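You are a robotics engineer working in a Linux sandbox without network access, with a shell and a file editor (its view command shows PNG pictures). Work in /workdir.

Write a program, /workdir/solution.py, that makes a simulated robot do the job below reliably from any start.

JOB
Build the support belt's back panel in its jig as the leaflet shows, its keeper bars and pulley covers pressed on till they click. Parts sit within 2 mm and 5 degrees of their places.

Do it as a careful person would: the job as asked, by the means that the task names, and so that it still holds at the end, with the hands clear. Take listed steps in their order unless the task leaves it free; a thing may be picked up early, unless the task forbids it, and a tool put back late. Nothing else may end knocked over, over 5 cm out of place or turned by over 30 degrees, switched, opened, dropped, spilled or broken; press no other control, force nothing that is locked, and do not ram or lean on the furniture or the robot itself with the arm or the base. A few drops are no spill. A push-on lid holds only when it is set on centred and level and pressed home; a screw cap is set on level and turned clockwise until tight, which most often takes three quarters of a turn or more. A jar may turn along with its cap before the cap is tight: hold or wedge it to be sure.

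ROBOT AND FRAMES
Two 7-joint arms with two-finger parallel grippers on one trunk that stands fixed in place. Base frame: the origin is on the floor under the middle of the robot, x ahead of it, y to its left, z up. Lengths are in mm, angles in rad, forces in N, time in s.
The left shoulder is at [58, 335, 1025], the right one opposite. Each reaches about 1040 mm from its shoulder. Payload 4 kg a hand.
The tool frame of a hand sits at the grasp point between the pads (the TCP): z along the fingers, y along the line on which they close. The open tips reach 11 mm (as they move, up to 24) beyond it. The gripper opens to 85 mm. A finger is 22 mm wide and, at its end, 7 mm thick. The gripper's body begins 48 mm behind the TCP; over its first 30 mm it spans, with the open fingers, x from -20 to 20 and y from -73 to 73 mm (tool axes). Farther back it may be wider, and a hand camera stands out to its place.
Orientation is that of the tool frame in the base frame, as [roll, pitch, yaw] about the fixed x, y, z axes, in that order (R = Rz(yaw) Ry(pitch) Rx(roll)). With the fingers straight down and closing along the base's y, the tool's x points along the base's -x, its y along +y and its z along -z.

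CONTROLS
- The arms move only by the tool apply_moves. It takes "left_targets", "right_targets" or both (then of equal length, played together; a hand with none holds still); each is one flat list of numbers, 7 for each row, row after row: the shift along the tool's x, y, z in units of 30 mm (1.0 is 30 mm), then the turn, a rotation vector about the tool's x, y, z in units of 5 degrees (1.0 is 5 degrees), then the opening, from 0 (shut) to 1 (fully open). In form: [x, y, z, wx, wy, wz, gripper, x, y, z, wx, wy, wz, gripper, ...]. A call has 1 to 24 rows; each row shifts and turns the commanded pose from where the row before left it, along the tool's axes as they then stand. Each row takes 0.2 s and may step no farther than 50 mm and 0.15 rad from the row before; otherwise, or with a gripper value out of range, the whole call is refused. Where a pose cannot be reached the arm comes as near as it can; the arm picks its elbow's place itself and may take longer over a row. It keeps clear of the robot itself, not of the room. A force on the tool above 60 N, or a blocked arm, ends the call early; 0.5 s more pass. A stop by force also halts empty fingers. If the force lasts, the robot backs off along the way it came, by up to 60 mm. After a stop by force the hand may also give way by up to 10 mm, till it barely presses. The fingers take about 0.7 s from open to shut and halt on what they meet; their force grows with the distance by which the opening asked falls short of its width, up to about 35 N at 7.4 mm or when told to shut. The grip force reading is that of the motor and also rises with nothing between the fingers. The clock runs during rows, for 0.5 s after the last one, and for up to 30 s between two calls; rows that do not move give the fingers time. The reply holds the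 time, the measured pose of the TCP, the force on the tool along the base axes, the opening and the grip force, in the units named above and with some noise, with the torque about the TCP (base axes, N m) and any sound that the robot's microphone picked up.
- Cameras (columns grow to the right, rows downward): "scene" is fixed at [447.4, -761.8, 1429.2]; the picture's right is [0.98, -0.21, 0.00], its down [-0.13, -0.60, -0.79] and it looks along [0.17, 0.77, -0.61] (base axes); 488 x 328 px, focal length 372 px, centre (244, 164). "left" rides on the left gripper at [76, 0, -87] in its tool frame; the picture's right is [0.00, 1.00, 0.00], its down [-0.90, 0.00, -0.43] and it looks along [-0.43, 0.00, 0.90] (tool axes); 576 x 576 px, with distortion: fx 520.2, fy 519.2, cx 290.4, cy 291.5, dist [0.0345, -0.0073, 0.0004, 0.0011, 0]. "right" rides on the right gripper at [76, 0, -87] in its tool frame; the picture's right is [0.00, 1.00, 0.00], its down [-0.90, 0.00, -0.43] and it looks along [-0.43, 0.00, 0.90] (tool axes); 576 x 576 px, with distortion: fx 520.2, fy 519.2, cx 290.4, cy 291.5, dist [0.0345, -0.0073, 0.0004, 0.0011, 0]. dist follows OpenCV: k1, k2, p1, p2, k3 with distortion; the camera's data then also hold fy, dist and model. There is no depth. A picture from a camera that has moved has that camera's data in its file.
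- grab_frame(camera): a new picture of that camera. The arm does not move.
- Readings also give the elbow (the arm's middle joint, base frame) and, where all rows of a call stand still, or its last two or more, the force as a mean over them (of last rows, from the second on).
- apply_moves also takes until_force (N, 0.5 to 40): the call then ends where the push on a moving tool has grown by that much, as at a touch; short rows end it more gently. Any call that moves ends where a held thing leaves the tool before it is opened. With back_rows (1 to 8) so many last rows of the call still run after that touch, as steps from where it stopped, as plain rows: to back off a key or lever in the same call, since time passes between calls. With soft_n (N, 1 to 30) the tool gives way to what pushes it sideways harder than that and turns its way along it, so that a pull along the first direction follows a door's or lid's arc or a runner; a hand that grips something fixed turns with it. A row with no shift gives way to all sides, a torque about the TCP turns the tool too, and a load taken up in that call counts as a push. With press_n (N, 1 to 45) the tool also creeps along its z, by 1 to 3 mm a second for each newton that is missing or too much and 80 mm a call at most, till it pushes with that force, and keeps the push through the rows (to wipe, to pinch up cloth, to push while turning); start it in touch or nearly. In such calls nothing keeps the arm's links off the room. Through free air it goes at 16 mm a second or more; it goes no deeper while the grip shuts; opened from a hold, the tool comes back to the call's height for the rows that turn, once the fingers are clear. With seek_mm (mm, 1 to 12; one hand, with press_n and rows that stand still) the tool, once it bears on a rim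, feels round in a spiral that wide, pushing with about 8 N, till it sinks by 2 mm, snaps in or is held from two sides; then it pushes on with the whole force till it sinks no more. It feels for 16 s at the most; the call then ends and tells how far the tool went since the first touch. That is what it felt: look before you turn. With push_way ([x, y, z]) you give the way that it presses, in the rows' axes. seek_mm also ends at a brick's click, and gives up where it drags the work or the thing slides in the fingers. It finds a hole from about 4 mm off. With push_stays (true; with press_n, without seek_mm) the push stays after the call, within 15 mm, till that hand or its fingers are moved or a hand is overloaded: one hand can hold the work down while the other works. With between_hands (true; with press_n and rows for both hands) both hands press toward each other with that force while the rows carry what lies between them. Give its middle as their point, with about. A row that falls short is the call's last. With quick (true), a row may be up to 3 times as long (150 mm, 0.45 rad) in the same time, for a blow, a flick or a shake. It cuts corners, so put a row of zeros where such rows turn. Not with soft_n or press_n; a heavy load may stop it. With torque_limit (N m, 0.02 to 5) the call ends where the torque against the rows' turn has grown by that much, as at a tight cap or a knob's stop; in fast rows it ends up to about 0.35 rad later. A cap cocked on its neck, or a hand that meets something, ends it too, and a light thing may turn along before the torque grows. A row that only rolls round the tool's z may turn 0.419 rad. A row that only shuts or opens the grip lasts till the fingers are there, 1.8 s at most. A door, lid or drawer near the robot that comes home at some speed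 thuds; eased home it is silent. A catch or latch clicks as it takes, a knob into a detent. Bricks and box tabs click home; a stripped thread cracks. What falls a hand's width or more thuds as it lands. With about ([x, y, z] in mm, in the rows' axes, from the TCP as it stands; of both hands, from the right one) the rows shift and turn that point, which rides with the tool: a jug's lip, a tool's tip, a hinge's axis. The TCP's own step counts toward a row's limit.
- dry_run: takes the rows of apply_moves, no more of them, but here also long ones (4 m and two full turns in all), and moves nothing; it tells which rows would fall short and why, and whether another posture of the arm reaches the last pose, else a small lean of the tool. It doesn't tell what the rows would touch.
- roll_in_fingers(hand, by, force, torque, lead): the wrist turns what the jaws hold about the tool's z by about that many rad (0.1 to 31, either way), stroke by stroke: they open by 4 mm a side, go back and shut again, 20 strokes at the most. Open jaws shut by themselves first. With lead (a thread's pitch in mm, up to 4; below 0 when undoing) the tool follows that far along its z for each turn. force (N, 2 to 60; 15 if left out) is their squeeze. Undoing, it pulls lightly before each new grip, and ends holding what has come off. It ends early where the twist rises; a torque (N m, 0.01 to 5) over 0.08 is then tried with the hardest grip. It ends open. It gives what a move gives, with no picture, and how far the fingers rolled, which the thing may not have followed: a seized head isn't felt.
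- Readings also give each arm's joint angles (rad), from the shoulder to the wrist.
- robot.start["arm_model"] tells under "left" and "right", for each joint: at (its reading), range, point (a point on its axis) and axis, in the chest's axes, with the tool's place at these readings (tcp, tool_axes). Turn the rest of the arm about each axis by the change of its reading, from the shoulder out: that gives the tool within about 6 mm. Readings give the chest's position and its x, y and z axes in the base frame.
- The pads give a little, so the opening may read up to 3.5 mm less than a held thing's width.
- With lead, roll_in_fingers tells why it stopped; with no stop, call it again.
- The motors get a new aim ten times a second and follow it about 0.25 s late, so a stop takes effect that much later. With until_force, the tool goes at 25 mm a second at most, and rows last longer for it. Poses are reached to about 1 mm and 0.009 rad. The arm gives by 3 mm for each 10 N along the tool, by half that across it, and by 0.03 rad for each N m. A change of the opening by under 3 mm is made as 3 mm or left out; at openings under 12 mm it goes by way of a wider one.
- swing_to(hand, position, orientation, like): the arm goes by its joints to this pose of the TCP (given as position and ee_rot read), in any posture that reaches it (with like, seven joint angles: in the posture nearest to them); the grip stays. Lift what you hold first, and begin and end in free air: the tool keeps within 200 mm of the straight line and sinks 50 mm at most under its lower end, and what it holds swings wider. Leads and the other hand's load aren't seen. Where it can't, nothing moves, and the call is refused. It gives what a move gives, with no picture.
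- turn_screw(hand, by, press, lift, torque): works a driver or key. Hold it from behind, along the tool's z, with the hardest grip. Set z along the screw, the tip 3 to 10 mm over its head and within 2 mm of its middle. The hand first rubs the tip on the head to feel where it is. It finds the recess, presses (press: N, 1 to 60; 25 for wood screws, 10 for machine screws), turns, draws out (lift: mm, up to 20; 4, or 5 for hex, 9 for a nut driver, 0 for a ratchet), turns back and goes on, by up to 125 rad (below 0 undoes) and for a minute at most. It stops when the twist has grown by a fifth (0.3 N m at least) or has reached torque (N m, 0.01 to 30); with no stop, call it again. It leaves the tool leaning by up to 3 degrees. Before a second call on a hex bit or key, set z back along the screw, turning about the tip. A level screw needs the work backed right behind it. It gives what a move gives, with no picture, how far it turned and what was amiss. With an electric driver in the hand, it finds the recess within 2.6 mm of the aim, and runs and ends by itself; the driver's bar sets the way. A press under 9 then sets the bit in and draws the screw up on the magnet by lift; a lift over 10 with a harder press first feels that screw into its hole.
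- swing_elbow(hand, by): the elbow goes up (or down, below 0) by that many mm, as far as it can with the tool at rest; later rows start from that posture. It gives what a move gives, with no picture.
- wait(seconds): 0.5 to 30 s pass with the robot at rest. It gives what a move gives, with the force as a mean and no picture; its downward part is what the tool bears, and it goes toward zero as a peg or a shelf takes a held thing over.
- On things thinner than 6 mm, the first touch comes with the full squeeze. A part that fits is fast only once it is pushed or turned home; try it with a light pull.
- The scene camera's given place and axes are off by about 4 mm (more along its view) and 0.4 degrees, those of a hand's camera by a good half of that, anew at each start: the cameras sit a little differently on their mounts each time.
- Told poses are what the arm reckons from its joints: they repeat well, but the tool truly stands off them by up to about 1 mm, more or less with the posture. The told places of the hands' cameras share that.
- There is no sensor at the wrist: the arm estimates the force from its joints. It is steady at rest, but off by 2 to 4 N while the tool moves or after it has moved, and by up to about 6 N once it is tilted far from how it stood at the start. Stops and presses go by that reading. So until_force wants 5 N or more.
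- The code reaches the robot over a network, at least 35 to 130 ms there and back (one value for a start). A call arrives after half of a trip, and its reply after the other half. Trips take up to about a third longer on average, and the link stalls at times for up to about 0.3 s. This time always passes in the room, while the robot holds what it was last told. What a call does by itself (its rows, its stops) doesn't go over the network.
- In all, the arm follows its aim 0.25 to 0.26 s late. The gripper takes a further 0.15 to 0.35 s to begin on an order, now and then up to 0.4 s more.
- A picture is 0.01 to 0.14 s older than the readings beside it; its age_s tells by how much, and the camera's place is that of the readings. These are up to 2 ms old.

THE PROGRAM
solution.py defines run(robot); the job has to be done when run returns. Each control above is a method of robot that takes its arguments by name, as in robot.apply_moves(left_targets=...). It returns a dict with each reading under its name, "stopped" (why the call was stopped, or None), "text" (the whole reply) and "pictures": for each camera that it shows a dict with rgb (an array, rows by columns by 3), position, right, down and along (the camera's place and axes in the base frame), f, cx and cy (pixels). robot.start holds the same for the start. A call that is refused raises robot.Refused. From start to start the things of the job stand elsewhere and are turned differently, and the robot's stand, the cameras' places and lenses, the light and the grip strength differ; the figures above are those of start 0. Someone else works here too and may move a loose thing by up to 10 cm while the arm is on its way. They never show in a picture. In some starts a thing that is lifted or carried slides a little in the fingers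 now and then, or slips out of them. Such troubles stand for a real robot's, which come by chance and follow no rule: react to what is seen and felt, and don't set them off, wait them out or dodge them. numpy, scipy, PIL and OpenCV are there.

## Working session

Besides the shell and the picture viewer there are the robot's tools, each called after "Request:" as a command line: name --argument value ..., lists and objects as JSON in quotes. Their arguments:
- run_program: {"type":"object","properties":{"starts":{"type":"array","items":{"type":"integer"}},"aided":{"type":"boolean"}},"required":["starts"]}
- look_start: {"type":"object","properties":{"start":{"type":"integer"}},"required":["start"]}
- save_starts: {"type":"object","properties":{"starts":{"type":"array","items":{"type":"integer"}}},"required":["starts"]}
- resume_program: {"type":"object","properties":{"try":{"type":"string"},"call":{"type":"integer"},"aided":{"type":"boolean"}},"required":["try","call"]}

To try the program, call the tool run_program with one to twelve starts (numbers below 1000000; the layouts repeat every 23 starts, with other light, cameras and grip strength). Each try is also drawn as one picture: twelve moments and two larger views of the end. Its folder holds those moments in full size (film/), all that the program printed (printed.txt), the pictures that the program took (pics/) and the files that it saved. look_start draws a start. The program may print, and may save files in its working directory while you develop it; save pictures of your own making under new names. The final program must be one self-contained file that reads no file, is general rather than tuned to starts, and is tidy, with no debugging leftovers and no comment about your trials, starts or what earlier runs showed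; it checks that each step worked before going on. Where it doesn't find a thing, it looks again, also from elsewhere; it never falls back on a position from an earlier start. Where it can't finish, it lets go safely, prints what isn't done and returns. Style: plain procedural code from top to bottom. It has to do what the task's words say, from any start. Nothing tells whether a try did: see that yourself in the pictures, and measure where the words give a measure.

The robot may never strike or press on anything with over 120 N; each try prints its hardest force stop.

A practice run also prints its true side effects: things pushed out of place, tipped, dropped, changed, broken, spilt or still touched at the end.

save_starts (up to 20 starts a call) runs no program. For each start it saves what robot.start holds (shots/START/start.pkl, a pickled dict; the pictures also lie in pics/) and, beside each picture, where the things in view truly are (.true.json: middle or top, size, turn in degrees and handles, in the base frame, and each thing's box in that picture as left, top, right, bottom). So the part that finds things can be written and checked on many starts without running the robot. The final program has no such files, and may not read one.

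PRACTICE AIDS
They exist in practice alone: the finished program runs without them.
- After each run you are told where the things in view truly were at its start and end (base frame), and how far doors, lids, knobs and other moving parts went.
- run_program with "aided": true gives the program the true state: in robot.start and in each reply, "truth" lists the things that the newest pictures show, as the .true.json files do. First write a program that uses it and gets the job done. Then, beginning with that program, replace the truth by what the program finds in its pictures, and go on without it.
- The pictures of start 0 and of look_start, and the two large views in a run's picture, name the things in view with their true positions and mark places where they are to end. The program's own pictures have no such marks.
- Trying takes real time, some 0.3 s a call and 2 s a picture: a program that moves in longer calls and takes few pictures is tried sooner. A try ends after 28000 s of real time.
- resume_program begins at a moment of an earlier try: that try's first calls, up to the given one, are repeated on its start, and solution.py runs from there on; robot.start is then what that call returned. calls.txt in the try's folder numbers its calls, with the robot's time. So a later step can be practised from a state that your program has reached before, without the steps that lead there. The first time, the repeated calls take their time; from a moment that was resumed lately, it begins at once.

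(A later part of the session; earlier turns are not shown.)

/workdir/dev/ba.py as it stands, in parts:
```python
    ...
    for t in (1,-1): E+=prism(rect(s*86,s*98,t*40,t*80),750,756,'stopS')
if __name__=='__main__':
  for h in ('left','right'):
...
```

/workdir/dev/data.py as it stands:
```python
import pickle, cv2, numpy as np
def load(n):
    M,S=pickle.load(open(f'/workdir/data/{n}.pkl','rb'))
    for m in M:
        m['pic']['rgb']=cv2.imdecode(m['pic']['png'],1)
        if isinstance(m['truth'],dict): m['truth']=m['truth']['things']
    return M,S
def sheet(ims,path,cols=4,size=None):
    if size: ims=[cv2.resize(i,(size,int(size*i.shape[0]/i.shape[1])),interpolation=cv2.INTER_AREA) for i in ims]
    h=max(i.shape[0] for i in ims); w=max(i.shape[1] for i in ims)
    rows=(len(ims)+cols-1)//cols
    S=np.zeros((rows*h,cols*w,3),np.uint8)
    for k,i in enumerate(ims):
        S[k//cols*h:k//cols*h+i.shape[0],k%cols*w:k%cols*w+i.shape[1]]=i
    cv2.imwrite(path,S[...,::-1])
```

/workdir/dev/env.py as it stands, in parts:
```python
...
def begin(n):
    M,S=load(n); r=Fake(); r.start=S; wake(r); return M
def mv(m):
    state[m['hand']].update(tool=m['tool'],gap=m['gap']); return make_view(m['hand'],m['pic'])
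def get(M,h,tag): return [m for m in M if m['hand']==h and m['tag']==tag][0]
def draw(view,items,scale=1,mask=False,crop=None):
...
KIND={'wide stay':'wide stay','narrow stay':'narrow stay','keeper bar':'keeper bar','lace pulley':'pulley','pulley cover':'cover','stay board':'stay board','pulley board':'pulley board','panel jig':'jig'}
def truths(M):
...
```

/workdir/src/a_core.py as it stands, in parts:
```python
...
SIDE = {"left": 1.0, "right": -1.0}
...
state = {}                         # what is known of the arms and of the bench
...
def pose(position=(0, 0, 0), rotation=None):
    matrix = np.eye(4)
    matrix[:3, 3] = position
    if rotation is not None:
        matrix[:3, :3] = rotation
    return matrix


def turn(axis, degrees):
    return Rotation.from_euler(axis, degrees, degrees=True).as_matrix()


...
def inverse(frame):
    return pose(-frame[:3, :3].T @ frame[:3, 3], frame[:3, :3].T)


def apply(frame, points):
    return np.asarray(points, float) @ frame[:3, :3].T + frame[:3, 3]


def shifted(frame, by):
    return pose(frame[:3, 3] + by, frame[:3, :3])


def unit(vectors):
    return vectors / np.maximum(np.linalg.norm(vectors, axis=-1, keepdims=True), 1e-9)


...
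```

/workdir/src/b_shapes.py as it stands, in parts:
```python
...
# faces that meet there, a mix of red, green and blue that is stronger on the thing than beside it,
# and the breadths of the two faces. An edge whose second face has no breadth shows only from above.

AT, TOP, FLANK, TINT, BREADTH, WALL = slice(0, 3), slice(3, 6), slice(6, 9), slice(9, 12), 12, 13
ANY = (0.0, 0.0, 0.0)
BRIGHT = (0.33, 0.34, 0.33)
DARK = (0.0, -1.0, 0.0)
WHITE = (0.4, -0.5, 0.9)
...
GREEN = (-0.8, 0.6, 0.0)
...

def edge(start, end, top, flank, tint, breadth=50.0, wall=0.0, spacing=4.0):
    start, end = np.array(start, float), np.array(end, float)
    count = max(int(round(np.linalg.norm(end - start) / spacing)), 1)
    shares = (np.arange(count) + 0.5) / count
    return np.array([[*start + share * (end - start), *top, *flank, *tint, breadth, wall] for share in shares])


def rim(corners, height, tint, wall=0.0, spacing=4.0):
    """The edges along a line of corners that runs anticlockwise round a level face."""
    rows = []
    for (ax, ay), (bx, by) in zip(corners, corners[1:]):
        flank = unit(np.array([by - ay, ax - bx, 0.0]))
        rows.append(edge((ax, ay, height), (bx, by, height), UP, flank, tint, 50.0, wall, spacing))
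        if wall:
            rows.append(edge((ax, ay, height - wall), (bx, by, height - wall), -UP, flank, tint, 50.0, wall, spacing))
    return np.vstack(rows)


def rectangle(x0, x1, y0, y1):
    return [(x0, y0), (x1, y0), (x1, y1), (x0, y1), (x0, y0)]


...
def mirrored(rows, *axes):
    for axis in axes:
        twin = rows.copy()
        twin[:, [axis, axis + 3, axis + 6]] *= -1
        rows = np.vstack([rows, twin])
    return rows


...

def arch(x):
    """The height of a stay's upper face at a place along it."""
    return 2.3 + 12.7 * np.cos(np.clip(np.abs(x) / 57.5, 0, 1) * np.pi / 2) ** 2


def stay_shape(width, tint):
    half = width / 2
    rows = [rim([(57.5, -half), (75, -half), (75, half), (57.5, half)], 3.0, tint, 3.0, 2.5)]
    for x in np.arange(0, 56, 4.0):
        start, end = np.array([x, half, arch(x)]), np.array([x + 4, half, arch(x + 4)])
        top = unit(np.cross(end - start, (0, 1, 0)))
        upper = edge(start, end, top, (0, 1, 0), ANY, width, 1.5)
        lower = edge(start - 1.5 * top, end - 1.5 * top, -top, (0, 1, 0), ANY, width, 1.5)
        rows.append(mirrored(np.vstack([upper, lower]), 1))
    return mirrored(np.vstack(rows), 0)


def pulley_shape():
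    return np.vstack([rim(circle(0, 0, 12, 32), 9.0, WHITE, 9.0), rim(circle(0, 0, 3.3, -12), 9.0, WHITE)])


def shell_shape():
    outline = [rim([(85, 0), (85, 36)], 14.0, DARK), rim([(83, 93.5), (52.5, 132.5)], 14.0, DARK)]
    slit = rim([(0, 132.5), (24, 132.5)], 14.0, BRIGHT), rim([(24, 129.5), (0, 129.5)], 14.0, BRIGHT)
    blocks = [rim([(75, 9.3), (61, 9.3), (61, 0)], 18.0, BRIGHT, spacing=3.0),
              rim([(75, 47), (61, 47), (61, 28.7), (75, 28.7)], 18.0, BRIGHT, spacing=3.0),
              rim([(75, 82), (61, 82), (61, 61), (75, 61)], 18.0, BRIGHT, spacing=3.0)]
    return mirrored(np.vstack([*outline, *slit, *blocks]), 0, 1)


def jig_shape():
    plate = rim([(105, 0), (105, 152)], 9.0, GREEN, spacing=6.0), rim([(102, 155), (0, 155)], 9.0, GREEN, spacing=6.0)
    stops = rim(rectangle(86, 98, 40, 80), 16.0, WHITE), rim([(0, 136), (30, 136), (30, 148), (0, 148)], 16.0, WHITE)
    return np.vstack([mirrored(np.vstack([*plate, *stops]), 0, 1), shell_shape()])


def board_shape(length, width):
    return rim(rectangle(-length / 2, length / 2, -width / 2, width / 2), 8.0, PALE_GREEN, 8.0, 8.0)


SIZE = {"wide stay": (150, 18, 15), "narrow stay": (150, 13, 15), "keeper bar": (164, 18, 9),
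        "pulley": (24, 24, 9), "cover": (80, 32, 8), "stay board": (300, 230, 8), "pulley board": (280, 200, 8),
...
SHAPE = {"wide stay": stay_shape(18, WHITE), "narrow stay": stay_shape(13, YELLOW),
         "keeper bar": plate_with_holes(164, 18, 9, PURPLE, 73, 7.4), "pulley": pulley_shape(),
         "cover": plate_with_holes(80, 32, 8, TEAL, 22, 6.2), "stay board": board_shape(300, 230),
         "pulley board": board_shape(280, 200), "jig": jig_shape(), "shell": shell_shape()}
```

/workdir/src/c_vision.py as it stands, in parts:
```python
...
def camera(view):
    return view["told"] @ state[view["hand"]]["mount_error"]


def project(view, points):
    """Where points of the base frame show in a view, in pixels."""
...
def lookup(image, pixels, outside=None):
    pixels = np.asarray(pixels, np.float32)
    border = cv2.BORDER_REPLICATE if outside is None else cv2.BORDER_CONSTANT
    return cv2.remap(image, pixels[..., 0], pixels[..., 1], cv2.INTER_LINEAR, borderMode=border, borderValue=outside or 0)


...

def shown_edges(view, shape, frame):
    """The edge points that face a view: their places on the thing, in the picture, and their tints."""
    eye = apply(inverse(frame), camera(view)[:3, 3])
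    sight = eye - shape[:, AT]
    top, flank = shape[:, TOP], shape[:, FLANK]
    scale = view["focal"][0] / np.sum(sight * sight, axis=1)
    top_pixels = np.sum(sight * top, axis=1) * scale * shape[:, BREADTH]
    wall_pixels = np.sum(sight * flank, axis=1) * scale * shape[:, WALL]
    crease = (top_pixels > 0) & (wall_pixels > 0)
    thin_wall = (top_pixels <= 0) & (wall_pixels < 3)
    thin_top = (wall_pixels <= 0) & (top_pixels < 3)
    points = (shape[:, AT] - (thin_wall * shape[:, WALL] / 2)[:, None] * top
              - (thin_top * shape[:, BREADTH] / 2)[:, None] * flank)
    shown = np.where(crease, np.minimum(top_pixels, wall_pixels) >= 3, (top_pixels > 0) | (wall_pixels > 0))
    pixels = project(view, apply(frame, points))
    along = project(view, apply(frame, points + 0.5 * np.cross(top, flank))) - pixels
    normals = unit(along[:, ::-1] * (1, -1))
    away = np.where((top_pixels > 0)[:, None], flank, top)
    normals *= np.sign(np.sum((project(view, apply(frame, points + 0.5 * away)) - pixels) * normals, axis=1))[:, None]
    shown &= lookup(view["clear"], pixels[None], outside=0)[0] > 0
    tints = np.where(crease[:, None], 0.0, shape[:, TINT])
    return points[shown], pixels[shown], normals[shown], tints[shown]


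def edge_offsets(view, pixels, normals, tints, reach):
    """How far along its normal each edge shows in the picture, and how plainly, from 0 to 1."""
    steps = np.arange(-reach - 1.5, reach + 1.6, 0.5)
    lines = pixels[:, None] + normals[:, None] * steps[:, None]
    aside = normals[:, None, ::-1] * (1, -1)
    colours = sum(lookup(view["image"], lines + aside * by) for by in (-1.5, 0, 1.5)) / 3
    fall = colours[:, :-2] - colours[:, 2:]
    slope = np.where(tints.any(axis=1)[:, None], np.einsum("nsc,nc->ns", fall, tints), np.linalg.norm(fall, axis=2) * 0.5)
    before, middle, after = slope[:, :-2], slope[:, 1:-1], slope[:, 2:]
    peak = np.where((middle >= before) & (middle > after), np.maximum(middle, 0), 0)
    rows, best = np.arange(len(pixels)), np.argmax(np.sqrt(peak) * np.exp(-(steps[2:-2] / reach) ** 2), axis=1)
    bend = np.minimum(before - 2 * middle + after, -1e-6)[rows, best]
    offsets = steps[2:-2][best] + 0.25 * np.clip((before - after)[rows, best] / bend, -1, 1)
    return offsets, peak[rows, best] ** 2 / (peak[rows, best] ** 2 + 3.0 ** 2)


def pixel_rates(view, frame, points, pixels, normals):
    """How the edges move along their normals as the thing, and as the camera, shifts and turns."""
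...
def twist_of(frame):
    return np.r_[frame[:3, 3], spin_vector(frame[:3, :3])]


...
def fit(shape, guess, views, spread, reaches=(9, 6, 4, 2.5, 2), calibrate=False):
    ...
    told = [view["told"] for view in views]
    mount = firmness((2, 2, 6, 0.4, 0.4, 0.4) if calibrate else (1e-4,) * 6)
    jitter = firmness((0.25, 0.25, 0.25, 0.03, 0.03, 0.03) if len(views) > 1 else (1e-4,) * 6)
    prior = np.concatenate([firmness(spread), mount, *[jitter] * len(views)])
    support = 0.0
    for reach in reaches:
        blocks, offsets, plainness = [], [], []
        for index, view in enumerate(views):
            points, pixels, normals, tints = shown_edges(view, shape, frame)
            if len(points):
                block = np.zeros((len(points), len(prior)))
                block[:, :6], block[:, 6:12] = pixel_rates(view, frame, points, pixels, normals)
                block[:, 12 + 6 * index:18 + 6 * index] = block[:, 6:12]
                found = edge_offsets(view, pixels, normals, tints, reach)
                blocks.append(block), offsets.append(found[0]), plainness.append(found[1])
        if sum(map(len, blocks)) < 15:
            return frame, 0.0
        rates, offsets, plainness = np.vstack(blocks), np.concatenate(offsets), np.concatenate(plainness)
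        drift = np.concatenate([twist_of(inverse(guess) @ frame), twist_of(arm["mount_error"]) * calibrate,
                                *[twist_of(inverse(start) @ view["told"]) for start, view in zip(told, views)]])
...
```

View /tmp/a.png

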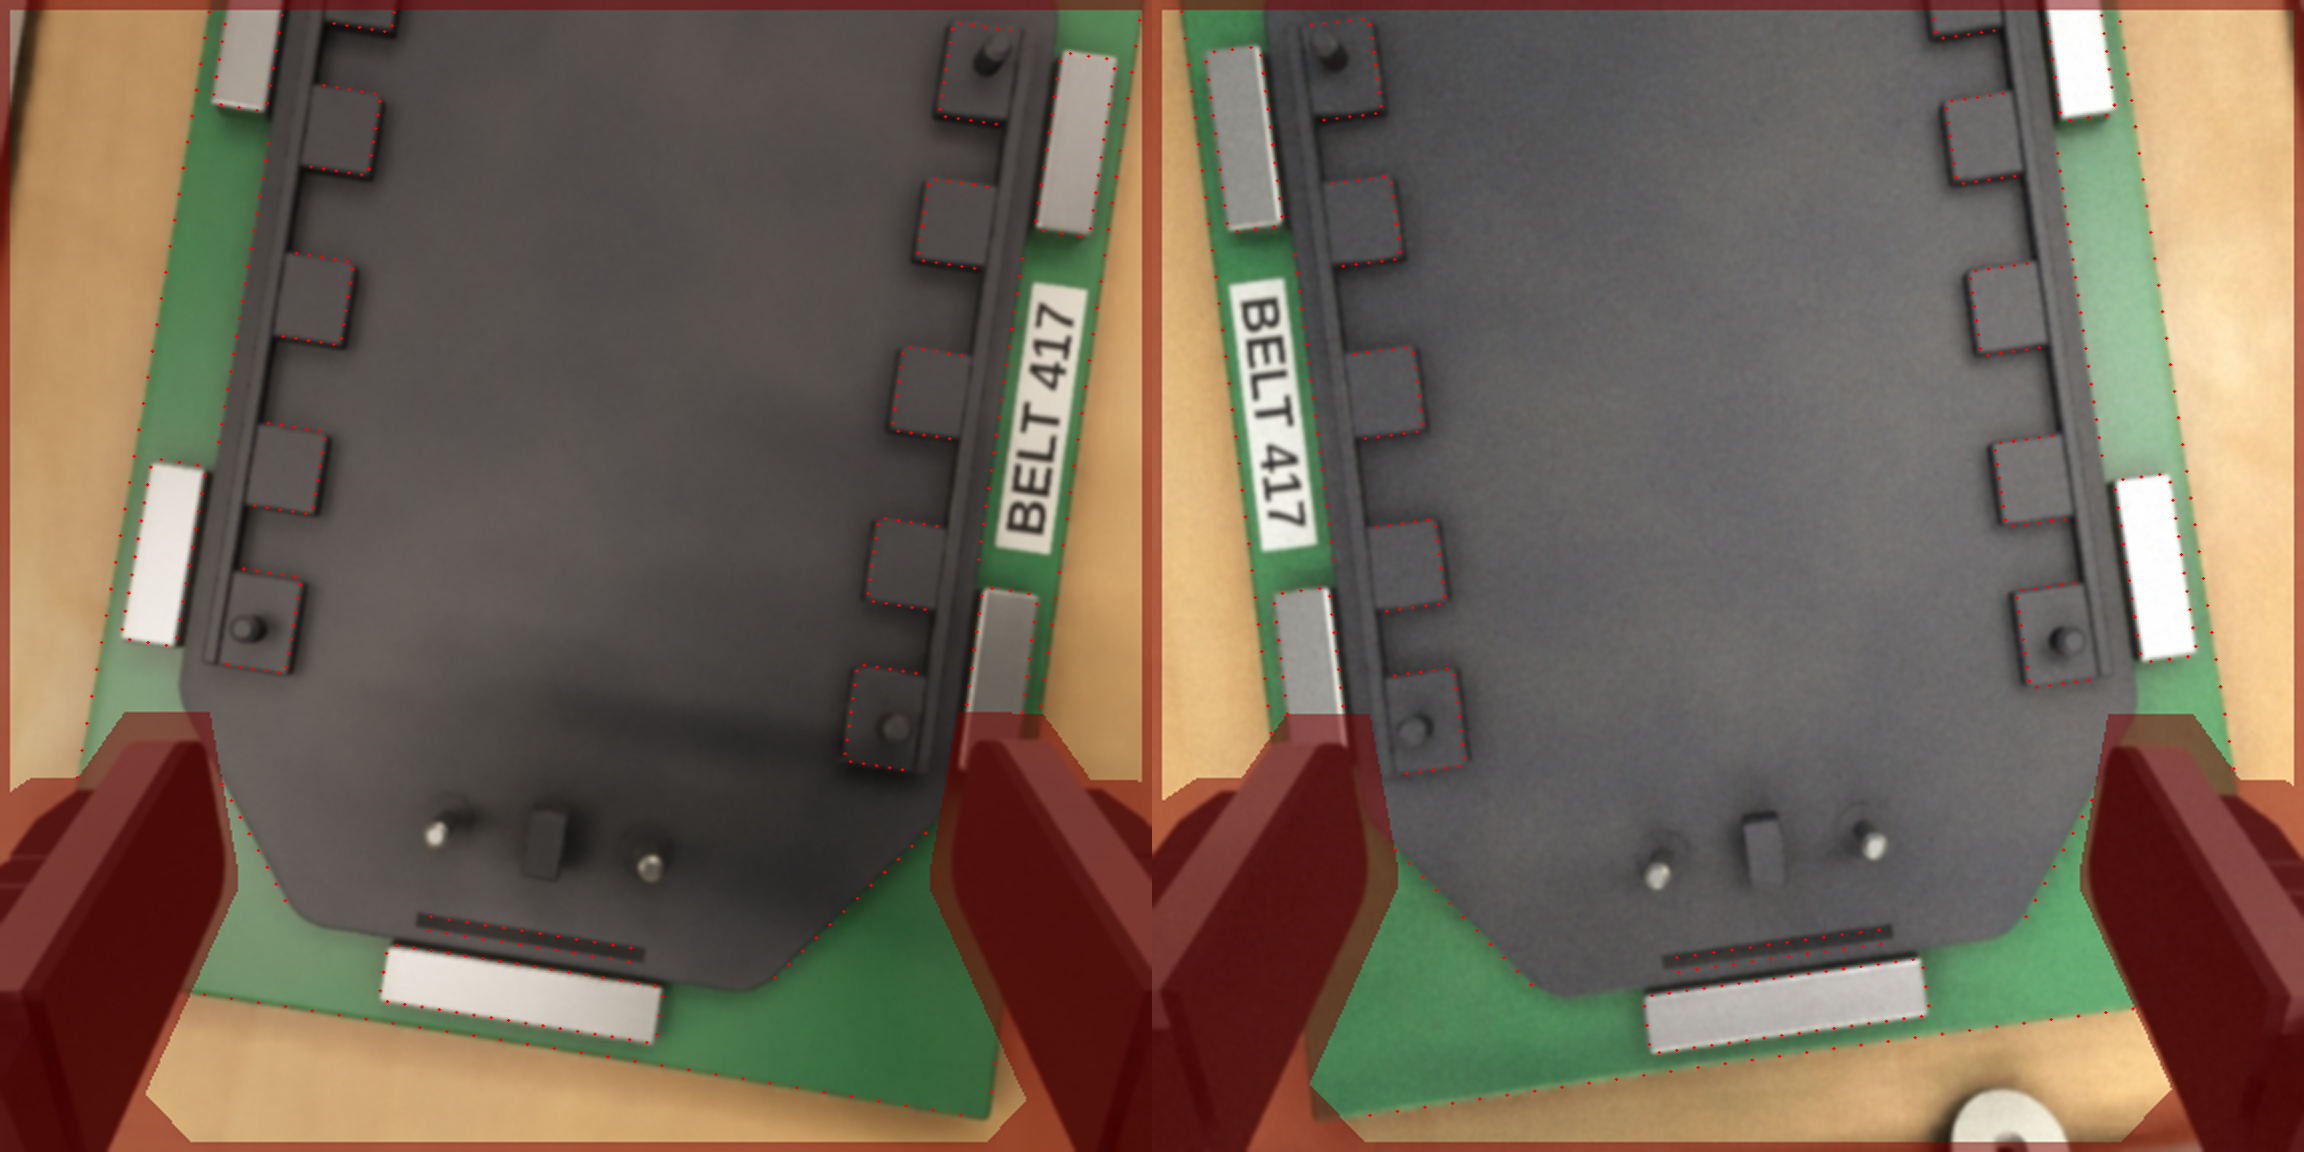

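```bash
cd /workdir/dev; cat > t2.py <<'E'
from env import *
import collections
def offsets_by_row(view,shape,F,reach=4):
    out=[]
    # row ids carried through the tint table
    s=shape.copy(); pts,px,nn,tt=shown_edges(view,s,F)
    if not len(pts): return []
    ids=np.argmin(((pts[:,None]-s[None,:,AT])**2).sum(2),1)
    off,pl=edge_offsets(view,px,nn,tt,reach); r,_=pixel_rates(view,F,pts,px,nn)
    return [(i,o,p,r[k,:3]@s[i,FLANK],r[k,:3]@s[i,TOP],pts[k]) for k,(i,o,p) in enumerate(zip(ids,off,pl))]
def report(rows,shape,key):
    G=collections.defaultdict(list)
    for r in rows: G[key(shape[r[0]])].append(r[1:5])
    for k in sorted(G):
        a=np.array(G[k]); w=a[:,1].copy(); A=a[:,2:4]
        for it in range(8):
            x=np.linalg.solve((A.T*w)@A+np.eye(2)*.1,A.T@(w*a[:,0])); res=a[:,0]-A@x; w=a[:,1]/(1+(res/.7)**2)**2
        print(k,'n',len(a),'out %.2f up %.2f'%tuple(x),'mad %.2f plain %.2f'%(np.median(abs(res)),a[:,1].mean()))
if __name__=='__main__':
  rows=[];CAL={}
  for n in range(46,69):
    M=begin(n); T=truths(M); J=np.array(T['jig'][0]['centre'])
    for h in SIDE:
        V=[mv(get(M,h,'first'))]+[mv(get(M,h,f'jig{i}')) for i in range(5)]
        F,s=fit(SHAPE['jig'],pose((*J[:2],740)),V,(10,10,20,.01,.01,3),reaches=(14,10,7,5,4,3,2,2),calibrate=True)
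        CAL[n,h]=(state[h]['mount_error'],F,s)
        for v in V[1:]:
            G,s=fit(SHAPE['jig'],F,[v],(1,1,1,.1,.1,.3),reaches=(3,2))
            rows+=offsets_by_row(v,SHAPE['jig'],G)
  pickle.dump(CAL,open('cal.pkl','wb'))
  for h in SIDE:
    z=np.array([[v[1][2,3]-740,v[0][2,3],v[2]] for k,v in CAL.items() if k[1]==h]); print(h,z.mean(0),z.std(0))
  def key(r):
    p=abs(r[AT]); f=r[FLANK]*np.sign(r[AT]); 
    if abs(f[0])>.99: return ('x',round(p[0],1),int(f[0]),r[2],int(p[1]//28) if r[2]==18 else 0)
    if abs(f[1])>.99: return ('y',round(p[1],1),int(f[1]),r[2],0)
    return ('d',round(p[0]/8)*8,0,r[2],0)
  report(rows,SHAPE['jig'],key)
E
sed -i 's/(0, 132.5), (24, 132.5)/(0, 131), (24, 131)/; s/(24, 129.5), (0, 129.5)/(24, 128), (0, 128)/' ../src/b_shapes.py; python t2.py
```

```text
left [-0.96 -0.67  0.72] [0.51 2.76 0.02]
right [ 0.18 -0.12  0.71] [0.88 2.2  0.02]
('d', 56, 0, np.float64(14.0), 0) n 1715 out -0.27 up -0.12 mad 0.19 plain 0.95
('d', 64, 0, np.float64(14.0), 0) n 1830 out -0.23 up -0.20 mad 0.20 plain 0.94
('d', 72, 0, np.float64(14.0), 0) n 1765 out -0.17 up -0.36 mad 0.23 plain 0.93
('d', 80, 0, np.float64(14.0), 0) n 1736 out -0.19 up -0.37 mad 0.25 plain 0.94
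('x', np.float64(30.0), 1, np.float64(16.0), 0) n 1439 out -0.36 up 0.17 mad 0.26 plain 0.99
('x', np.float64(61.0), -1, np.float64(18.0), 0) n 2760 out 0.32 up 0.13 mad 0.28 plain 0.94
('x', np.float64(61.0), -1, np.float64(18.0), 1) n 5262 out 0.33 up 0.12 mad 0.27 plain 0.93
('x', np.float64(61.0), -1, np.float64(18.0), 2) n 5235 out 0.33 up 0.07 mad 0.28 plain 0.91
('x', np.float64(85.0), 1, np.float64(14.0), 0) n 7600 out 0.35 up -0.70 mad 0.18 plain 0.96
('x', np.float64(86.0), -1, np.float64(16.0), 0) n 7022 out -0.01 up 0.24 mad 0.41 plain 1.00
('x', np.float64(98.0), 1, np.float64(16.0), 0) n 6404 out -0.32 up 0.30 mad 0.21 plain 0.98
('x', np.float64(105.0), 1, np.float64(9.0), 0) n 13202 out 0.00 up 0.15 mad 0.09 plain 0.97
('y', np.float64(9.3), 1, np.float64(18.0), 0) n 4487 out -0.26 up 0.28 mad 0.43 plain 0.91
('y', np.float64(28.7), -1, np.float64(18.0), 0) n 4375 out -0.37 up 0.02 mad 0.39 plain 0.94
('y', np.float64(40.0), -1, np.float64(16.0), 0) n 2327 out -0.30 up -0.28 mad 0.50 plain 0.99
('y', np.float64(47.0), 1, np.float64(18.0), 0) n 4342 out -0.49 up 0.69 mad 0.40 plain 0.87
('y', np.float64(61.0), -1, np.float64(18.0), 0) n 4008 out -0.67 up -0.12 mad 0.39 plain 0.95
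('y', np.float64(80.0), 1, np.float64(16.0), 0) n 1710 out -0.21 up 0.36 mad 0.40 plain 0.99
('y', np.float64(82.0), 1, np.float64(18.0), 0) n 3367 out -0.37 up 0.24 mad 0.47 plain 0.67
('y', np.float64(128.0), 1, np.float64(14.0), 0) n 3059 out 0.65 up 0.49 mad 0.26 plain 0.96
('y', np.float64(131.0), -1, np.float64(14.0), 0) n 3004 out -0.69 up 0.51 mad 0.22 plain 0.94
('y', np.float64(136.0), -1, np.float64(16.0), 0) n 3896 out -0.11 up -0.20 mad 0.09 plain 0.99
('y', np.float64(148.0), 1, np.float64(16.0), 0) n 3647 out -0.08 up 0.06 mad 0.17 plain 0.99
('y', np.float64(155.0), 1, np.float64(9.0), 0) n 6209 out -0.19 up 0.63 mad 0.18 plain 0.97
```

```bash
cd /workdir; python - <<'E'
import re
s=open('src/b_shapes.py').read()
a=s.index('def shell_shape'); b=s.index('def board_shape')
s=s[:a]+'''def shell_shape():
    outline = rim([(85.3, 0), (85.3, 36)], 13.4, DARK), rim([(82.85, 93.4), (52.3, 132.35)], 13.7, DARK)
    slit = rim([(0, 131.7), (24, 131.7)], 14.4, BRIGHT), rim([(24, 128.7), (0, 128.7)], 14.4, BRIGHT)
    blocks = [rim(corners, 18.1, BRIGHT, spacing=3.0) for corners in (
        [(75, 9.05), (60.7, 9.05), (60.7, 0)],
        [(75, 46.5), (60.7, 46.5), (60.7, 29.05), (75, 29.05)],
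        [(75, 81.6), (60.7, 81.6), (60.7, 61.6), (75, 61.6)])]
    return mirrored(np.vstack([*outline, *slit, *blocks]), 0, 1)


def jig_shape():
    plate = rim([(105, 0), (105, 152)], 9.3, GREEN, spacing=6.0), rim([(102, 154.9), (0, 154.9)], 9.4, GREEN, spacing=6.0)
    stops = (rim(rectangle(86, 97.7, 40.3, 79.8), 16.2, WHITE),
             rim([(0, 136.1), (29.7, 136.1), (29.7, 147.9), (0, 147.9)], 16.0, WHITE))
    return np.vstack([mirrored(np.vstack([*plate, *stops]), 0, 1), shell_shape()])


'''+s[b:]
open('src/b_shapes.py','w').write(s)
E
cd dev; python t2.py | sed 's/np.float64//g'; cat > t3.py <<'E'
from env import *
from t2 import offsets_by_row, report
CAL=pickle.load(open('cal.pkl','rb'))
def tpose(kind,k):
    yaw=k['yaw']+(0 if kind in('keeper bar',) else 90); c=np.array(k['centre'],float)
    return pose((c[0],c[1],k['foot_top_z'][0]),turn('z',yaw))
if __name__=='__main__':
  import collections
  rows=collections.defaultdict(list); err=collections.defaultdict(list)
  for n in range(46,69):
    M=begin(n)
    for h in SIDE:
        state[h]['mount_error'],J,_=CAL[n,h]; off=J[:3,3]-[*truths(M)['jig'][0]['centre'][:2],740]
        t=get(M,h,'survey1')['truth']
        for i,k in enumerate(t):
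            ms=[m for m in M if m['hand']==h and m['tag'].startswith(f'close {i} ')]
            if not ms or k['tilt']>0: continue
            k2=min((o for o in ms[0]['truth'] if o['name']==k['name']),key=lambda o:np.linalg.norm(np.subtract(o['centre'],k['centre'])))
            if np.linalg.norm(np.subtract(k2['centre'],k['centre']))>2: print('moved',n,k,k2); continue
            kind=KIND[k['name']]; V=[mv(m) for m in ms]; G=shifted(tpose(kind,k),off)
            F,s=fit(SHAPE[kind],G,V,(5,5,5,15,15,5))
            d=twist_of(inverse(G)@F); err[kind].append([*d[:3],*np.degrees(d[3:]),s])
            F,s=fit(SHAPE[kind],G,V,(5,5,.01,.01,.01,5))
            for v in V: rows[kind]+=offsets_by_row(v,SHAPE[kind],F)
  for kind,e in err.items():
    e=np.array(e); print(kind,len(e),'mean',e.mean(0),'std',e.std(0),'max',abs(e[:,:6]).max(0),'min s %.2f'%e[:,6].min())
    def key(r):
        p=abs(r[AT]); 
        if 'stay' in kind: return (int(r[5]>0),int(p[0]//8*8) if p[0]<57 else 60,int(abs(r[6])>.9))
        if r[WALL]==0: return ('hole',)
        return (int(r[5]>0),int(abs(r[6])>.9) if kind!='pulley' else 0)
    report(rows[kind],SHAPE[kind],key)
E
python t3.py
```

```text
left [-1.36 -0.24  0.87] [0.48 2.73 0.03]
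right [-0.12  0.25  0.88] [0.75 2.3  0.02]
('d', 56, 0, (13.7), 0) n 1716 out 0.01 up 0.08 mad 0.15 plain 0.95
('d', 64, 0, (13.7), 0) n 1832 out 0.01 up 0.01 mad 0.15 plain 0.94
('d', 72, 0, (13.7), 0) n 1771 out -0.01 up -0.02 mad 0.17 plain 0.93
('d', 80, 0, (13.7), 0) n 1748 out -0.07 up -0.00 mad 0.18 plain 0.93
('x', (29.7), 1, (16.0), 0) n 1437 out -0.10 up 0.21 mad 0.18 plain 0.99
('x', (60.7), -1, (18.1), 0) n 13255 out 0.04 up -0.13 mad 0.19 plain 0.93
('x', (85.3), 1, (13.4), 0) n 7593 out 0.06 up -0.04 mad 0.20 plain 0.96
('x', (86.0), -1, (16.2), 0) n 7017 out -0.04 up 0.04 mad 0.33 plain 0.99
('x', (97.7), 1, (16.2), 0) n 6407 out -0.04 up 0.17 mad 0.20 plain 0.98
('x', (105.0), 1, (9.3), 0) n 13176 out -0.06 up 0.03 mad 0.08 plain 0.97
('y', (9.0), 1, (18.1), 0) n 4489 out -0.13 up 0.35 mad 0.26 plain 0.91
('y', (29.0), -1, (18.1), 0) n 4375 out -0.10 up -0.13 mad 0.25 plain 0.93
('y', (40.3), -1, (16.2), 0) n 2324 out -0.07 up -0.45 mad 0.35 plain 0.99
('y', (46.5), 1, (18.1), 0) n 4348 out -0.11 up 0.80 mad 0.23 plain 0.87
('y', (61.6), -1, (18.1), 0) n 3987 out -0.15 up -0.35 mad 0.21 plain 0.94
('y', (79.8), 1, (16.2), 0) n 1713 out -0.21 up 0.51 mad 0.26 plain 0.99
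('y', (81.6), 1, (18.1), 0) n 3372 out -0.13 up 0.33 mad 0.20 plain 0.66
('y', (128.7), 1, (14.4), 0) n 3046 out -0.01 up 0.04 mad 0.10 plain 0.96
('y', (131.7), -1, (14.4), 0) n 2981 out -0.06 up 0.04 mad 0.09 plain 0.94
('y', (136.1), -1, (16.0), 0) n 3400 out -0.12 up -0.37 mad 0.11 plain 0.99
('y', (147.9), 1, (16.0), 0) n 3193 out 0.16 up -0.17 mad 0.19 plain 0.99
('y', (154.9), 1, (9.4), 0) n 6186 out -0.01 up 0.10 mad 0.10 plain 0.97
wide stay 44 mean [ 0.09  0.22  0.07 -0.23  0.11  0.03  0.66] std [0.51 0.51 0.23 1.05 0.17 0.34 0.03] max [1.07 1.35 0.6  2.09 0.43 0.68] min s 0.60
(0, 0, 0) n 176 out -0.59 up 1.64 mad 0.29 plain 0.99
(0, 8, 0) n 176 out -0.62 up 1.70 mad 0.27 plain 0.98
(0, 32, 0) n 176 out -0.69 up 0.46 mad 0.45 plain 0.88
(0, 48, 0) n 176 out -0.77 up 0.28 mad 0.49 plain 0.85
(1, 0, 0) n 528 out -0.38 up -0.13 mad 0.25 plain 0.98
(1, 8, 0) n 528 out -0.36 up 0.12 mad 0.28 plain 0.84
(1, 16, 0) n 704 out -0.37 up 0.32 mad 0.28 plain 0.90
(1, 24, 0) n 704 out -0.39 up 0.74 mad 0.34 plain 0.90
(1, 32, 0) n 528 out -0.41 up 1.22 mad 0.29 plain 0.88
(1, 40, 0) n 704 out -0.41 up 1.69 mad 0.37 plain 0.84
(1, 48, 0) n 528 out -0.41 up 2.00 mad 0.38 plain 0.79
(1, 60, 0) n 2464 out -0.25 up 1.33 mad 0.32 plain 0.98
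(1, 60, 1) n 1232 out 0.18 up -0.42 mad 0.23 plain 0.97
narrow stay 46 mean [ 0.03  0.14  0.57  0.31 -0.14  0.03  0.68] std [0.42 0.47 0.19 1.32 0.19 0.34 0.02] max [1.28 1.31 0.89 2.3  0.57 0.68] min s 0.63
(0, 0, 0) n 184 out -0.63 up 1.55 mad 0.20 plain 0.99
(0, 8, 0) n 184 out -0.63 up 1.43 mad 0.23 plain 0.98
(0, 32, 0) n 184 out -0.68 up 0.23 mad 0.37 plain 0.88
(0, 48, 0) n 184 out -0.74 up -0.26 mad 0.40 plain 0.87
(1, 0, 0) n 552 out -0.40 up 0.04 mad 0.22 plain 0.98
(1, 8, 0) n 552 out -0.38 up 0.19 mad 0.25 plain 0.82
(1, 16, 0) n 736 out -0.38 up 0.40 mad 0.27 plain 0.90
(1, 24, 0) n 736 out -0.41 up 0.83 mad 0.29 plain 0.90
(1, 32, 0) n 552 out -0.41 up 1.31 mad 0.27 plain 0.89
(1, 40, 0) n 736 out -0.43 up 1.90 mad 0.34 plain 0.85
(1, 48, 0) n 552 out -0.43 up 2.15 mad 0.31 plain 0.79
(1, 60, 0) n 2576 out -0.05 up 1.22 mad 0.27 plain 0.98
(1, 60, 1) n 920 out 0.23 up -0.16 mad 0.21 plain 0.97
keeper bar 40 mean [-0.11 -0.06 -0.14  0.34 -0.04  0.02  0.72] std [0.43 0.87 0.31 5.57 0.1  0.3  0.05] max [1.02 1.97 0.77 7.55 0.23 0.64] min s 0.56Traceback (most recent call last):
  File "/workdir/dev/t3.py", line 32, in <module>
    report(rows[kind],SHAPE[kind],key)
    ~~~~~~^^^^^^^^^^^^^^^^^^^^^^^^^^^^
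  File "/workdir/dev/t2.py", line 14, in report
    for k in sorted(G):
             ~~~~~~^^^
TypeError: '<' not supported between instances of 'str' and 'int'
```

```bash
cd /workdir; python - <<'E'
s=open('src/b_shapes.py').read()
a=s.index('def arch'); b=s.index('def pulley_shape')
s=s[:a]+'''def arch(x):
    """The height of a stay's upper face at a place along it."""
    return np.interp(np.abs(x), (0, 8, 16, 24, 32, 40, 48, 57), (15, 14.5, 13, 10.9, 8.6, 6.6, 5.1, 4))


def stay_shape(width, tint):
    half = width / 2 - 0.4
    rows = [rim([(57.5, -half - 0.2), (75.2, -half - 0.2), (75.2, half + 0.2), (57.5, half + 0.2)], 3.5, tint, 3.5, 2.5)]
    for x in np.arange(0, 56, 4.0):
        start, end = np.array([x, half, arch(x)]), np.array([x + 4, half, arch(x + 4)])
        top = unit(np.cross(end - start, (0, 1, 0)))
        upper = edge(start, end, top, (0, 1, 0), ANY, width, 3.0)
        lower = edge(start - 3 * top, end - 3 * top, -top, (0, 1, 0), ANY, width, 3.0)
        rows.append(mirrored(np.vstack([upper, lower]), 1))
    return mirrored(np.vstack(rows), 0)


'''+s[b:]
open('src/b_shapes.py','w').write(s)
E
cd dev; sed -i "s/return ('hole',)/return (9,9)/" t3.py; python t3.py; cat > t4.py <<'E'
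from env import *
from t3 import CAL,tpose
n=int(sys.argv[1]); M=begin(n); ims=[]
for h in SIDE:
    state[h]['mount_error'],J,_=CAL[n,h]; off=J[:3,3]-[*truths(M)['jig'][0]['centre'][:2],740]
    t=get(M,h,'survey1')['truth']; seen=set()
    for i,k in enumerate(t):
        ms=[m for m in M if m['hand']==h and m['tag'].startswith(f'close {i} ')]
        if not ms or k['tilt']>0 or k['name'] in seen or 'narrow' in k['name']: continue
        seen.add(k['name'])
        kind=KIND[k['name']]; V=[mv(m) for m in ms]; G=shifted(tpose(kind,k),off)
        F,s=fit(SHAPE[kind],G,V,(5,5,5,15,15,5)); print(kind,np.degrees(twist_of(inverse(G)@F)[3:]))
        e=pose((60,0,0)) if kind in('keeper bar','wide stay') else np.eye(4)
        for v in V:
            im=draw(v,[(SHAPE[kind],F)],5); c=project(v,(F@e)[:3,3]); ims.append(cv2.getRectSubPix(im,(500,500),tuple(float(a) for a in c*5)))
sheet(ims,'/tmp/a.png',4)
E
python t4.py 46
```

```text
wide stay 44 mean [ 0.03  0.2  -0.9  -0.35 -0.05  0.04  0.85] std [0.52 0.51 0.23 0.32 0.16 0.34 0.02] max [1.11 1.24 1.35 0.97 0.41 0.71] min s 0.81
(0, 8, 0) n 352 out -0.33 up 1.84 mad 0.22 plain 0.98
(0, 16, 0) n 176 out -0.23 up 1.03 mad 0.26 plain 0.94
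(0, 24, 0) n 176 out -0.20 up 0.54 mad 0.31 plain 0.89
(0, 40, 0) n 352 out -0.14 up -0.04 mad 0.41 plain 0.83
(0, 48, 0) n 352 out -0.20 up 0.03 mad 0.45 plain 0.85
(1, 0, 0) n 704 out -0.04 up 0.19 mad 0.22 plain 0.98
(1, 8, 0) n 352 out 0.12 up -0.43 mad 0.28 plain 0.78
(1, 16, 0) n 528 out -0.04 up 0.26 mad 0.25 plain 0.88
(1, 24, 0) n 528 out -0.06 up 0.26 mad 0.24 plain 0.89
(1, 32, 0) n 704 out -0.10 up 0.34 mad 0.28 plain 0.87
(1, 40, 0) n 352 out 0.13 up -0.78 mad 0.24 plain 0.84
(1, 48, 0) n 352 out 0.08 up -0.38 mad 0.27 plain 0.77
(1, 60, 0) n 2464 out -0.06 up 0.92 mad 0.33 plain 0.97
(1, 60, 1) n 1232 out 0.09 up -1.18 mad 0.27 plain 0.97
narrow stay 46 mean [ 0.08  0.13 -0.4  -0.08 -0.04  0.04  0.84] std [0.42 0.48 0.2  0.18 0.14 0.34 0.02] max [1.23 1.34 0.8  0.49 0.4  0.7 ] min s 0.81
(0, 8, 0) n 368 out -0.26 up 0.96 mad 0.20 plain 0.96
(0, 16, 0) n 184 out -0.19 up 0.49 mad 0.22 plain 0.92
(0, 24, 0) n 184 out -0.26 up 0.66 mad 0.29 plain 0.88
(0, 40, 0) n 368 out -0.12 up -0.48 mad 0.41 plain 0.85
(0, 48, 0) n 368 out -0.13 up -0.64 mad 0.40 plain 0.86
(1, 0, 0) n 736 out -0.06 up 0.40 mad 0.20 plain 0.98
(1, 8, 0) n 368 out 0.21 up -0.86 mad 0.25 plain 0.76
(1, 16, 0) n 552 out -0.06 up 0.39 mad 0.23 plain 0.88
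(1, 24, 0) n 552 out -0.08 up 0.39 mad 0.23 plain 0.90
(1, 32, 0) n 736 out -0.09 up 0.43 mad 0.27 plain 0.88
(1, 40, 0) n 368 out 0.13 up -0.66 mad 0.25 plain 0.83
(1, 48, 0) n 368 out 0.16 up -0.71 mad 0.23 plain 0.75
(1, 60, 0) n 2576 out 0.12 up 0.83 mad 0.27 plain 0.98
(1, 60, 1) n 920 out 0.02 up -0.55 mad 0.20 plain 0.98
keeper bar 40 mean [-0.11 -0.06 -0.14  0.34 -0.04  0.02  0.72] std [0.43 0.87 0.31 5.57 0.1  0.3  0.05] max [1.02 1.97 0.77 7.55 0.23 0.64] min s 0.56
(1, 0) n 8767 out -0.25 up 1.33 mad 0.25 plain 0.95
(1, 1) n 894 out 0.19 up -0.45 mad 0.24 plain 0.96
(9, 9) n 1920 out 0.38 up 0.45 mad 0.28 plain 0.94
pulley 83 mean [-0.03 -0.08  1.08 -0.01 -0.07  0.    0.84] std [0.4  0.5  0.38 0.63 0.64 0.01 0.02] max [1.11 1.1  2.29 1.89 2.16 0.03] min s 0.77
(0, 0) n 359 out -0.26 up -0.20 mad 0.26 plain 0.97
(1, 0) n 5619 out 0.01 up 1.16 mad 0.31 plain 0.98
(9, 9) n 1992 out 0.03 up 2.36 mad 0.46 plain 0.99
cover 43 mean [-0.09  0.06 -0.11  0.14  0.    0.06  0.82] std [0.44 0.51 0.23 1.51 0.15 0.28 0.04] max [1.1  1.21 0.92 2.46 0.43 0.72] min s 0.72
(1, 0) n 4644 out -0.22 up 1.14 mad 0.27 plain 0.96
(1, 1) n 1892 out 0.04 up 0.04 mad 0.27 plain 0.97
(9, 9) n 2064 out 0.27 up 0.79 mad 0.30 plain 0.95
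wide stay [-0.57  0.02  0.47]
keeper bar [ 2.42 -0.22  0.64]
pulley [-0.14  0.55 -0.  ]
cover [ 1.92 -0.17 -0.44]
```

View /tmp/a.png

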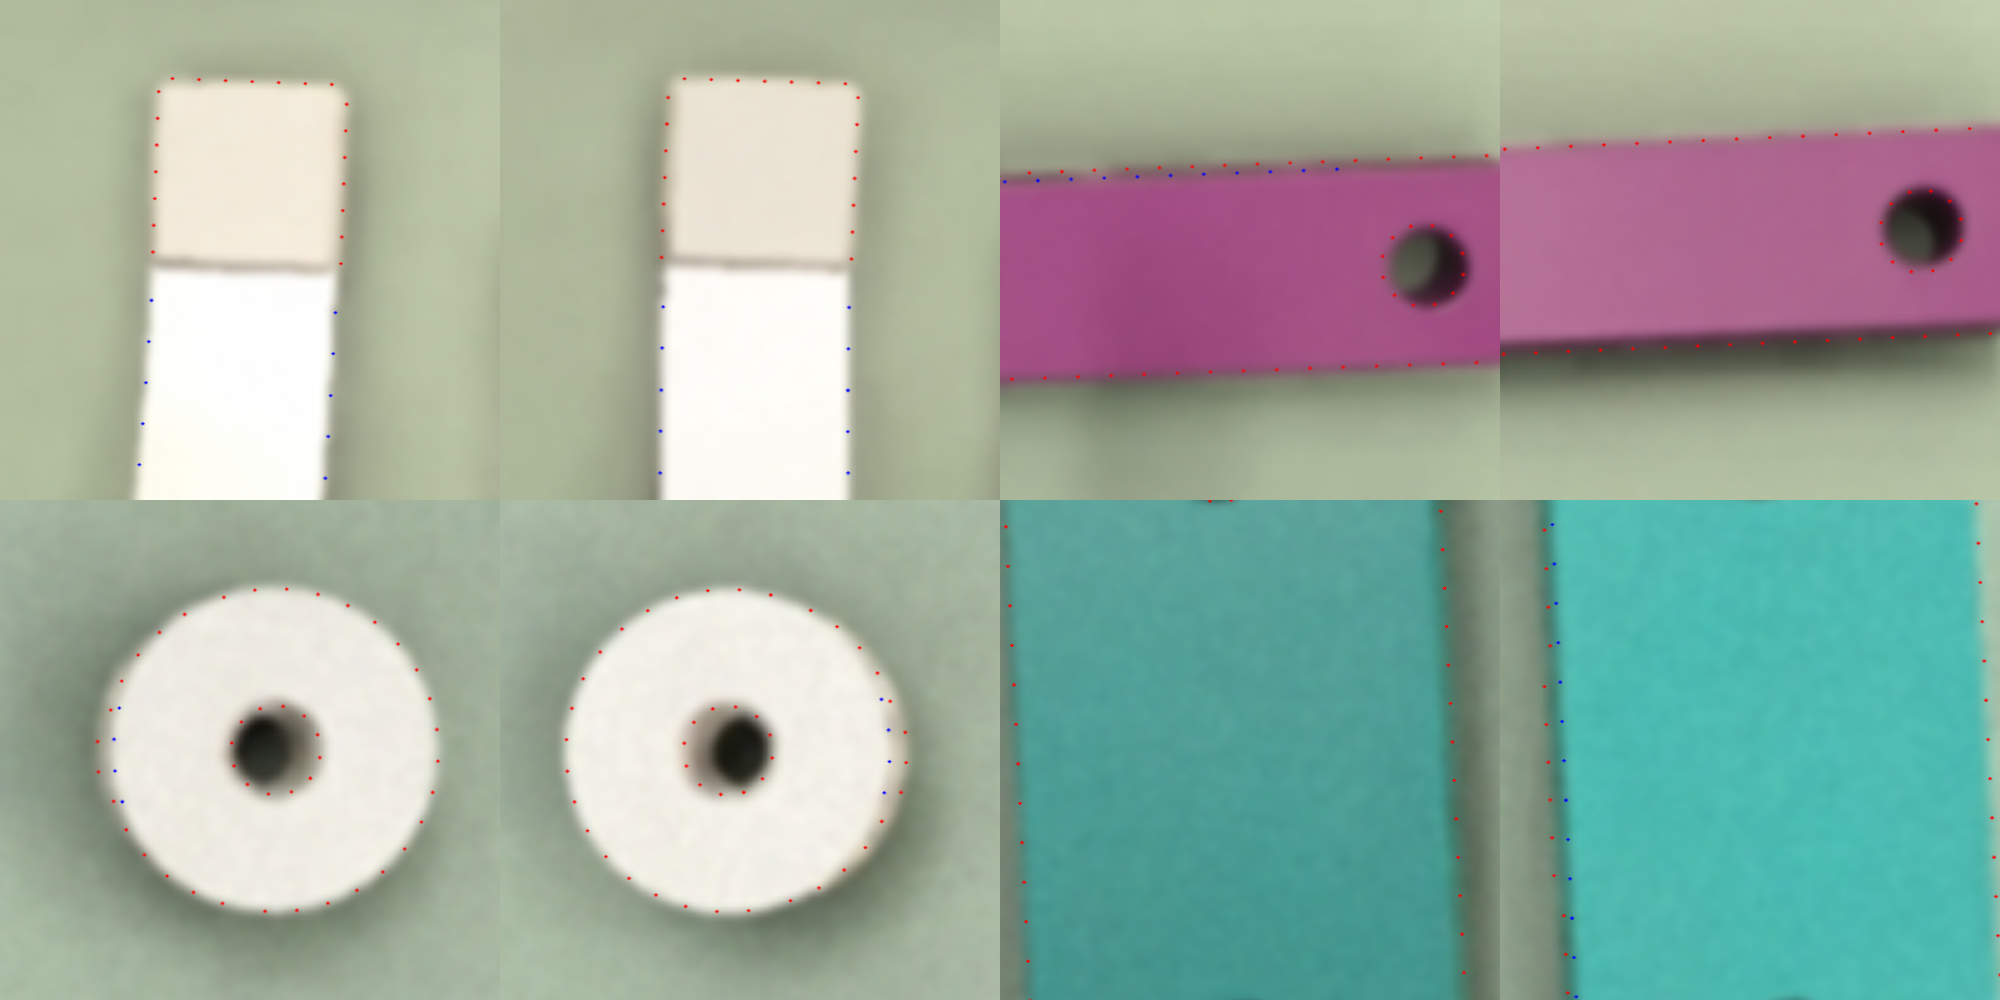

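```bash
cd /workdir; python - <<'E'
s=open('src/c_vision.py').read()
a=s.index('def shown_edges'); b=s.index('def edge_offsets')
s=s[:a]+'''def shown_edges(view, shape, frame):
    """The edge points that face a view: their rows of the shape, their pixels, normals and tints."""
    sight = apply(inverse(frame), camera(view)[:3, 3]) - shape[:, AT]
    scale = view["focal"][0] / np.sum(sight * sight, axis=1)
    top_pixels = np.sum(sight * shape[:, TOP], axis=1) * scale * 20.0
    wall_pixels = np.sum(sight * shape[:, FLANK], axis=1) * scale * shape[:, WALL]
    pixels = project(view, apply(frame, shape[:, AT]))
    along = project(view, apply(frame, shape[:, AT] + 0.5 * np.cross(shape[:, TOP], shape[:, FLANK]))) - pixels
    away = np.where((top_pixels > 4)[:, None], shape[:, FLANK], shape[:, TOP])
    normals = unit(along[:, ::-1] * (1, -1))
    normals *= np.sign(np.sum((project(view, apply(frame, shape[:, AT] + 0.5 * away)) - pixels) * normals, axis=1))[:, None]
    tints = np.where((np.minimum(top_pixels, wall_pixels) > 6)[:, None], 0.0, shape[:, TINT])
    shown = (np.maximum(top_pixels, wall_pixels) > 4) & (lookup(view["clear"], pixels[None], outside=0)[0] > 0)
    return shape[shown], pixels[shown], normals[shown], tints[shown]


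'''+s[b:]
s=s.replace('''            points, pixels, normals, tints = shown_edges(view, shape, frame)
            if len(points):
                block = np.zeros((len(points), len(prior)))
                block[:, :6], block[:, 6:12] = pixel_rates(view, frame, points, pixels, normals)''','''            rows, pixels, normals, tints = shown_edges(view, shape, frame)
            if len(rows):
                block = np.zeros((len(rows), len(prior)))
                block[:, :6], block[:, 6:12] = pixel_rates(view, frame, rows[:, AT], pixels, normals)''')
open('src/c_vision.py','w').write(s)
s=open('src/b_shapes.py').read()
s=s.replace("TINT, BREADTH, WALL = slice(0, 3), slice(3, 6), slice(6, 9), slice(9, 12), 12, 13","TINT, WALL = slice(0, 3), slice(3, 6), slice(6, 9), slice(9, 12), 12")
s=s.replace("tint, breadth=50.0, wall=0.0, spacing=4.0):\n    start","tint, wall, spacing=4.0):\n    start").replace("*tint, breadth, wall]","*tint, wall]").replace("tint, 50.0, wall, spacing","tint, wall, spacing").replace("ANY, width, 3.0","ANY, 3.0")
s=s.replace("and the breadths of the two faces. An edge whose second face has no breadth shows only from above.","and the breadth of the second face. An edge whose second face has no breadth shows only from above.")
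open('src/b_shapes.py','w').write(s)
s=open('dev/t2.py').read()
s=s.replace("    if not len(pts): return []\n","    if not len(pts): return []\n    pts=pts[:,AT]\n")
open('dev/t2.py','w').write(s)
E
cd dev; python t3.py
```

```text
wide stay 44 mean [ 0.01  0.19 -0.78 -0.42 -0.13  0.03  0.84] std [0.51 0.51 0.23 0.35 0.18 0.34 0.02] max [1.1  1.25 1.25 1.02 0.44 0.69] min s 0.80
(1, 0, 0) n 704 out 0.08 up -0.39 mad 0.22 plain 0.98
(1, 8, 0) n 704 out 0.09 up -0.30 mad 0.25 plain 0.88
(1, 16, 0) n 704 out 0.08 up -0.30 mad 0.26 plain 0.89
(1, 24, 0) n 704 out 0.05 up -0.27 mad 0.26 plain 0.88
(1, 32, 0) n 704 out 0.02 up -0.24 mad 0.29 plain 0.86
(1, 40, 0) n 704 out 0.02 up -0.25 mad 0.31 plain 0.83
(1, 48, 0) n 704 out -0.01 up 0.05 mad 0.34 plain 0.81
(1, 60, 0) n 2464 out 0.07 up 0.25 mad 0.33 plain 0.97
(1, 60, 1) n 1232 out 0.05 up -1.03 mad 0.28 plain 0.97
narrow stay 46 mean [ 0.1   0.15 -0.31 -0.01 -0.    0.05  0.81] std [0.42 0.49 0.19 0.32 0.19 0.34 0.02] max [1.2  1.38 0.69 1.02 0.6  0.69] min s 0.74
(1, 0, 0) n 736 out 0.06 up -0.23 mad 0.20 plain 0.98
(1, 8, 0) n 736 out 0.07 up -0.19 mad 0.23 plain 0.86
(1, 16, 0) n 736 out 0.07 up -0.25 mad 0.22 plain 0.89
(1, 24, 0) n 736 out 0.04 up -0.22 mad 0.24 plain 0.89
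(1, 32, 0) n 736 out 0.03 up -0.18 mad 0.25 plain 0.87
(1, 40, 0) n 736 out 0.01 up -0.09 mad 0.32 plain 0.84
(1, 48, 0) n 736 out -0.01 up 0.12 mad 0.32 plain 0.80
(1, 60, 0) n 2576 out 0.26 up 0.11 mad 0.29 plain 0.98
(1, 60, 1) n 920 out -0.01 up -0.44 mad 0.19 plain 0.98
keeper bar 40 mean [-0.11 -0.16  0.35 -0.33 -0.05  0.02  0.85] std [0.43 0.49 0.24 0.66 0.07 0.3  0.02] max [1.06 1.27 0.85 2.22 0.16 0.65] min s 0.80
(1, 0) n 8766 out 0.11 up -0.40 mad 0.25 plain 0.95
(1, 1) n 894 out 0.19 up -0.42 mad 0.23 plain 0.96
(9, 9) n 1920 out 0.38 up 0.46 mad 0.28 plain 0.94
pulley 83 mean [-0.04 -0.08  1.37  0.04  0.03  0.    0.85] std [0.39 0.5  0.42 0.46 0.49 0.   0.03] max [1.2  1.18 2.73 1.46 1.35 0.01] min s 0.75
(1, 0) n 5312 out 0.05 up 0.96 mad 0.27 plain 0.99
(9, 9) n 1992 out 0.03 up 2.40 mad 0.47 plain 0.99
cover 43 mean [-0.09  0.06  0.39  0.13  0.01  0.08  0.84] std [0.44 0.48 0.2  0.46 0.09 0.29 0.03] max [1.11 1.12 0.85 0.98 0.22 0.71] min s 0.75
(1, 0) n 4644 out 0.10 up 0.01 mad 0.25 plain 0.96
(1, 1) n 1892 out 0.04 up 0.03 mad 0.27 plain 0.97
(9, 9) n 2064 out 0.27 up 0.78 mad 0.30 plain 0.95
```

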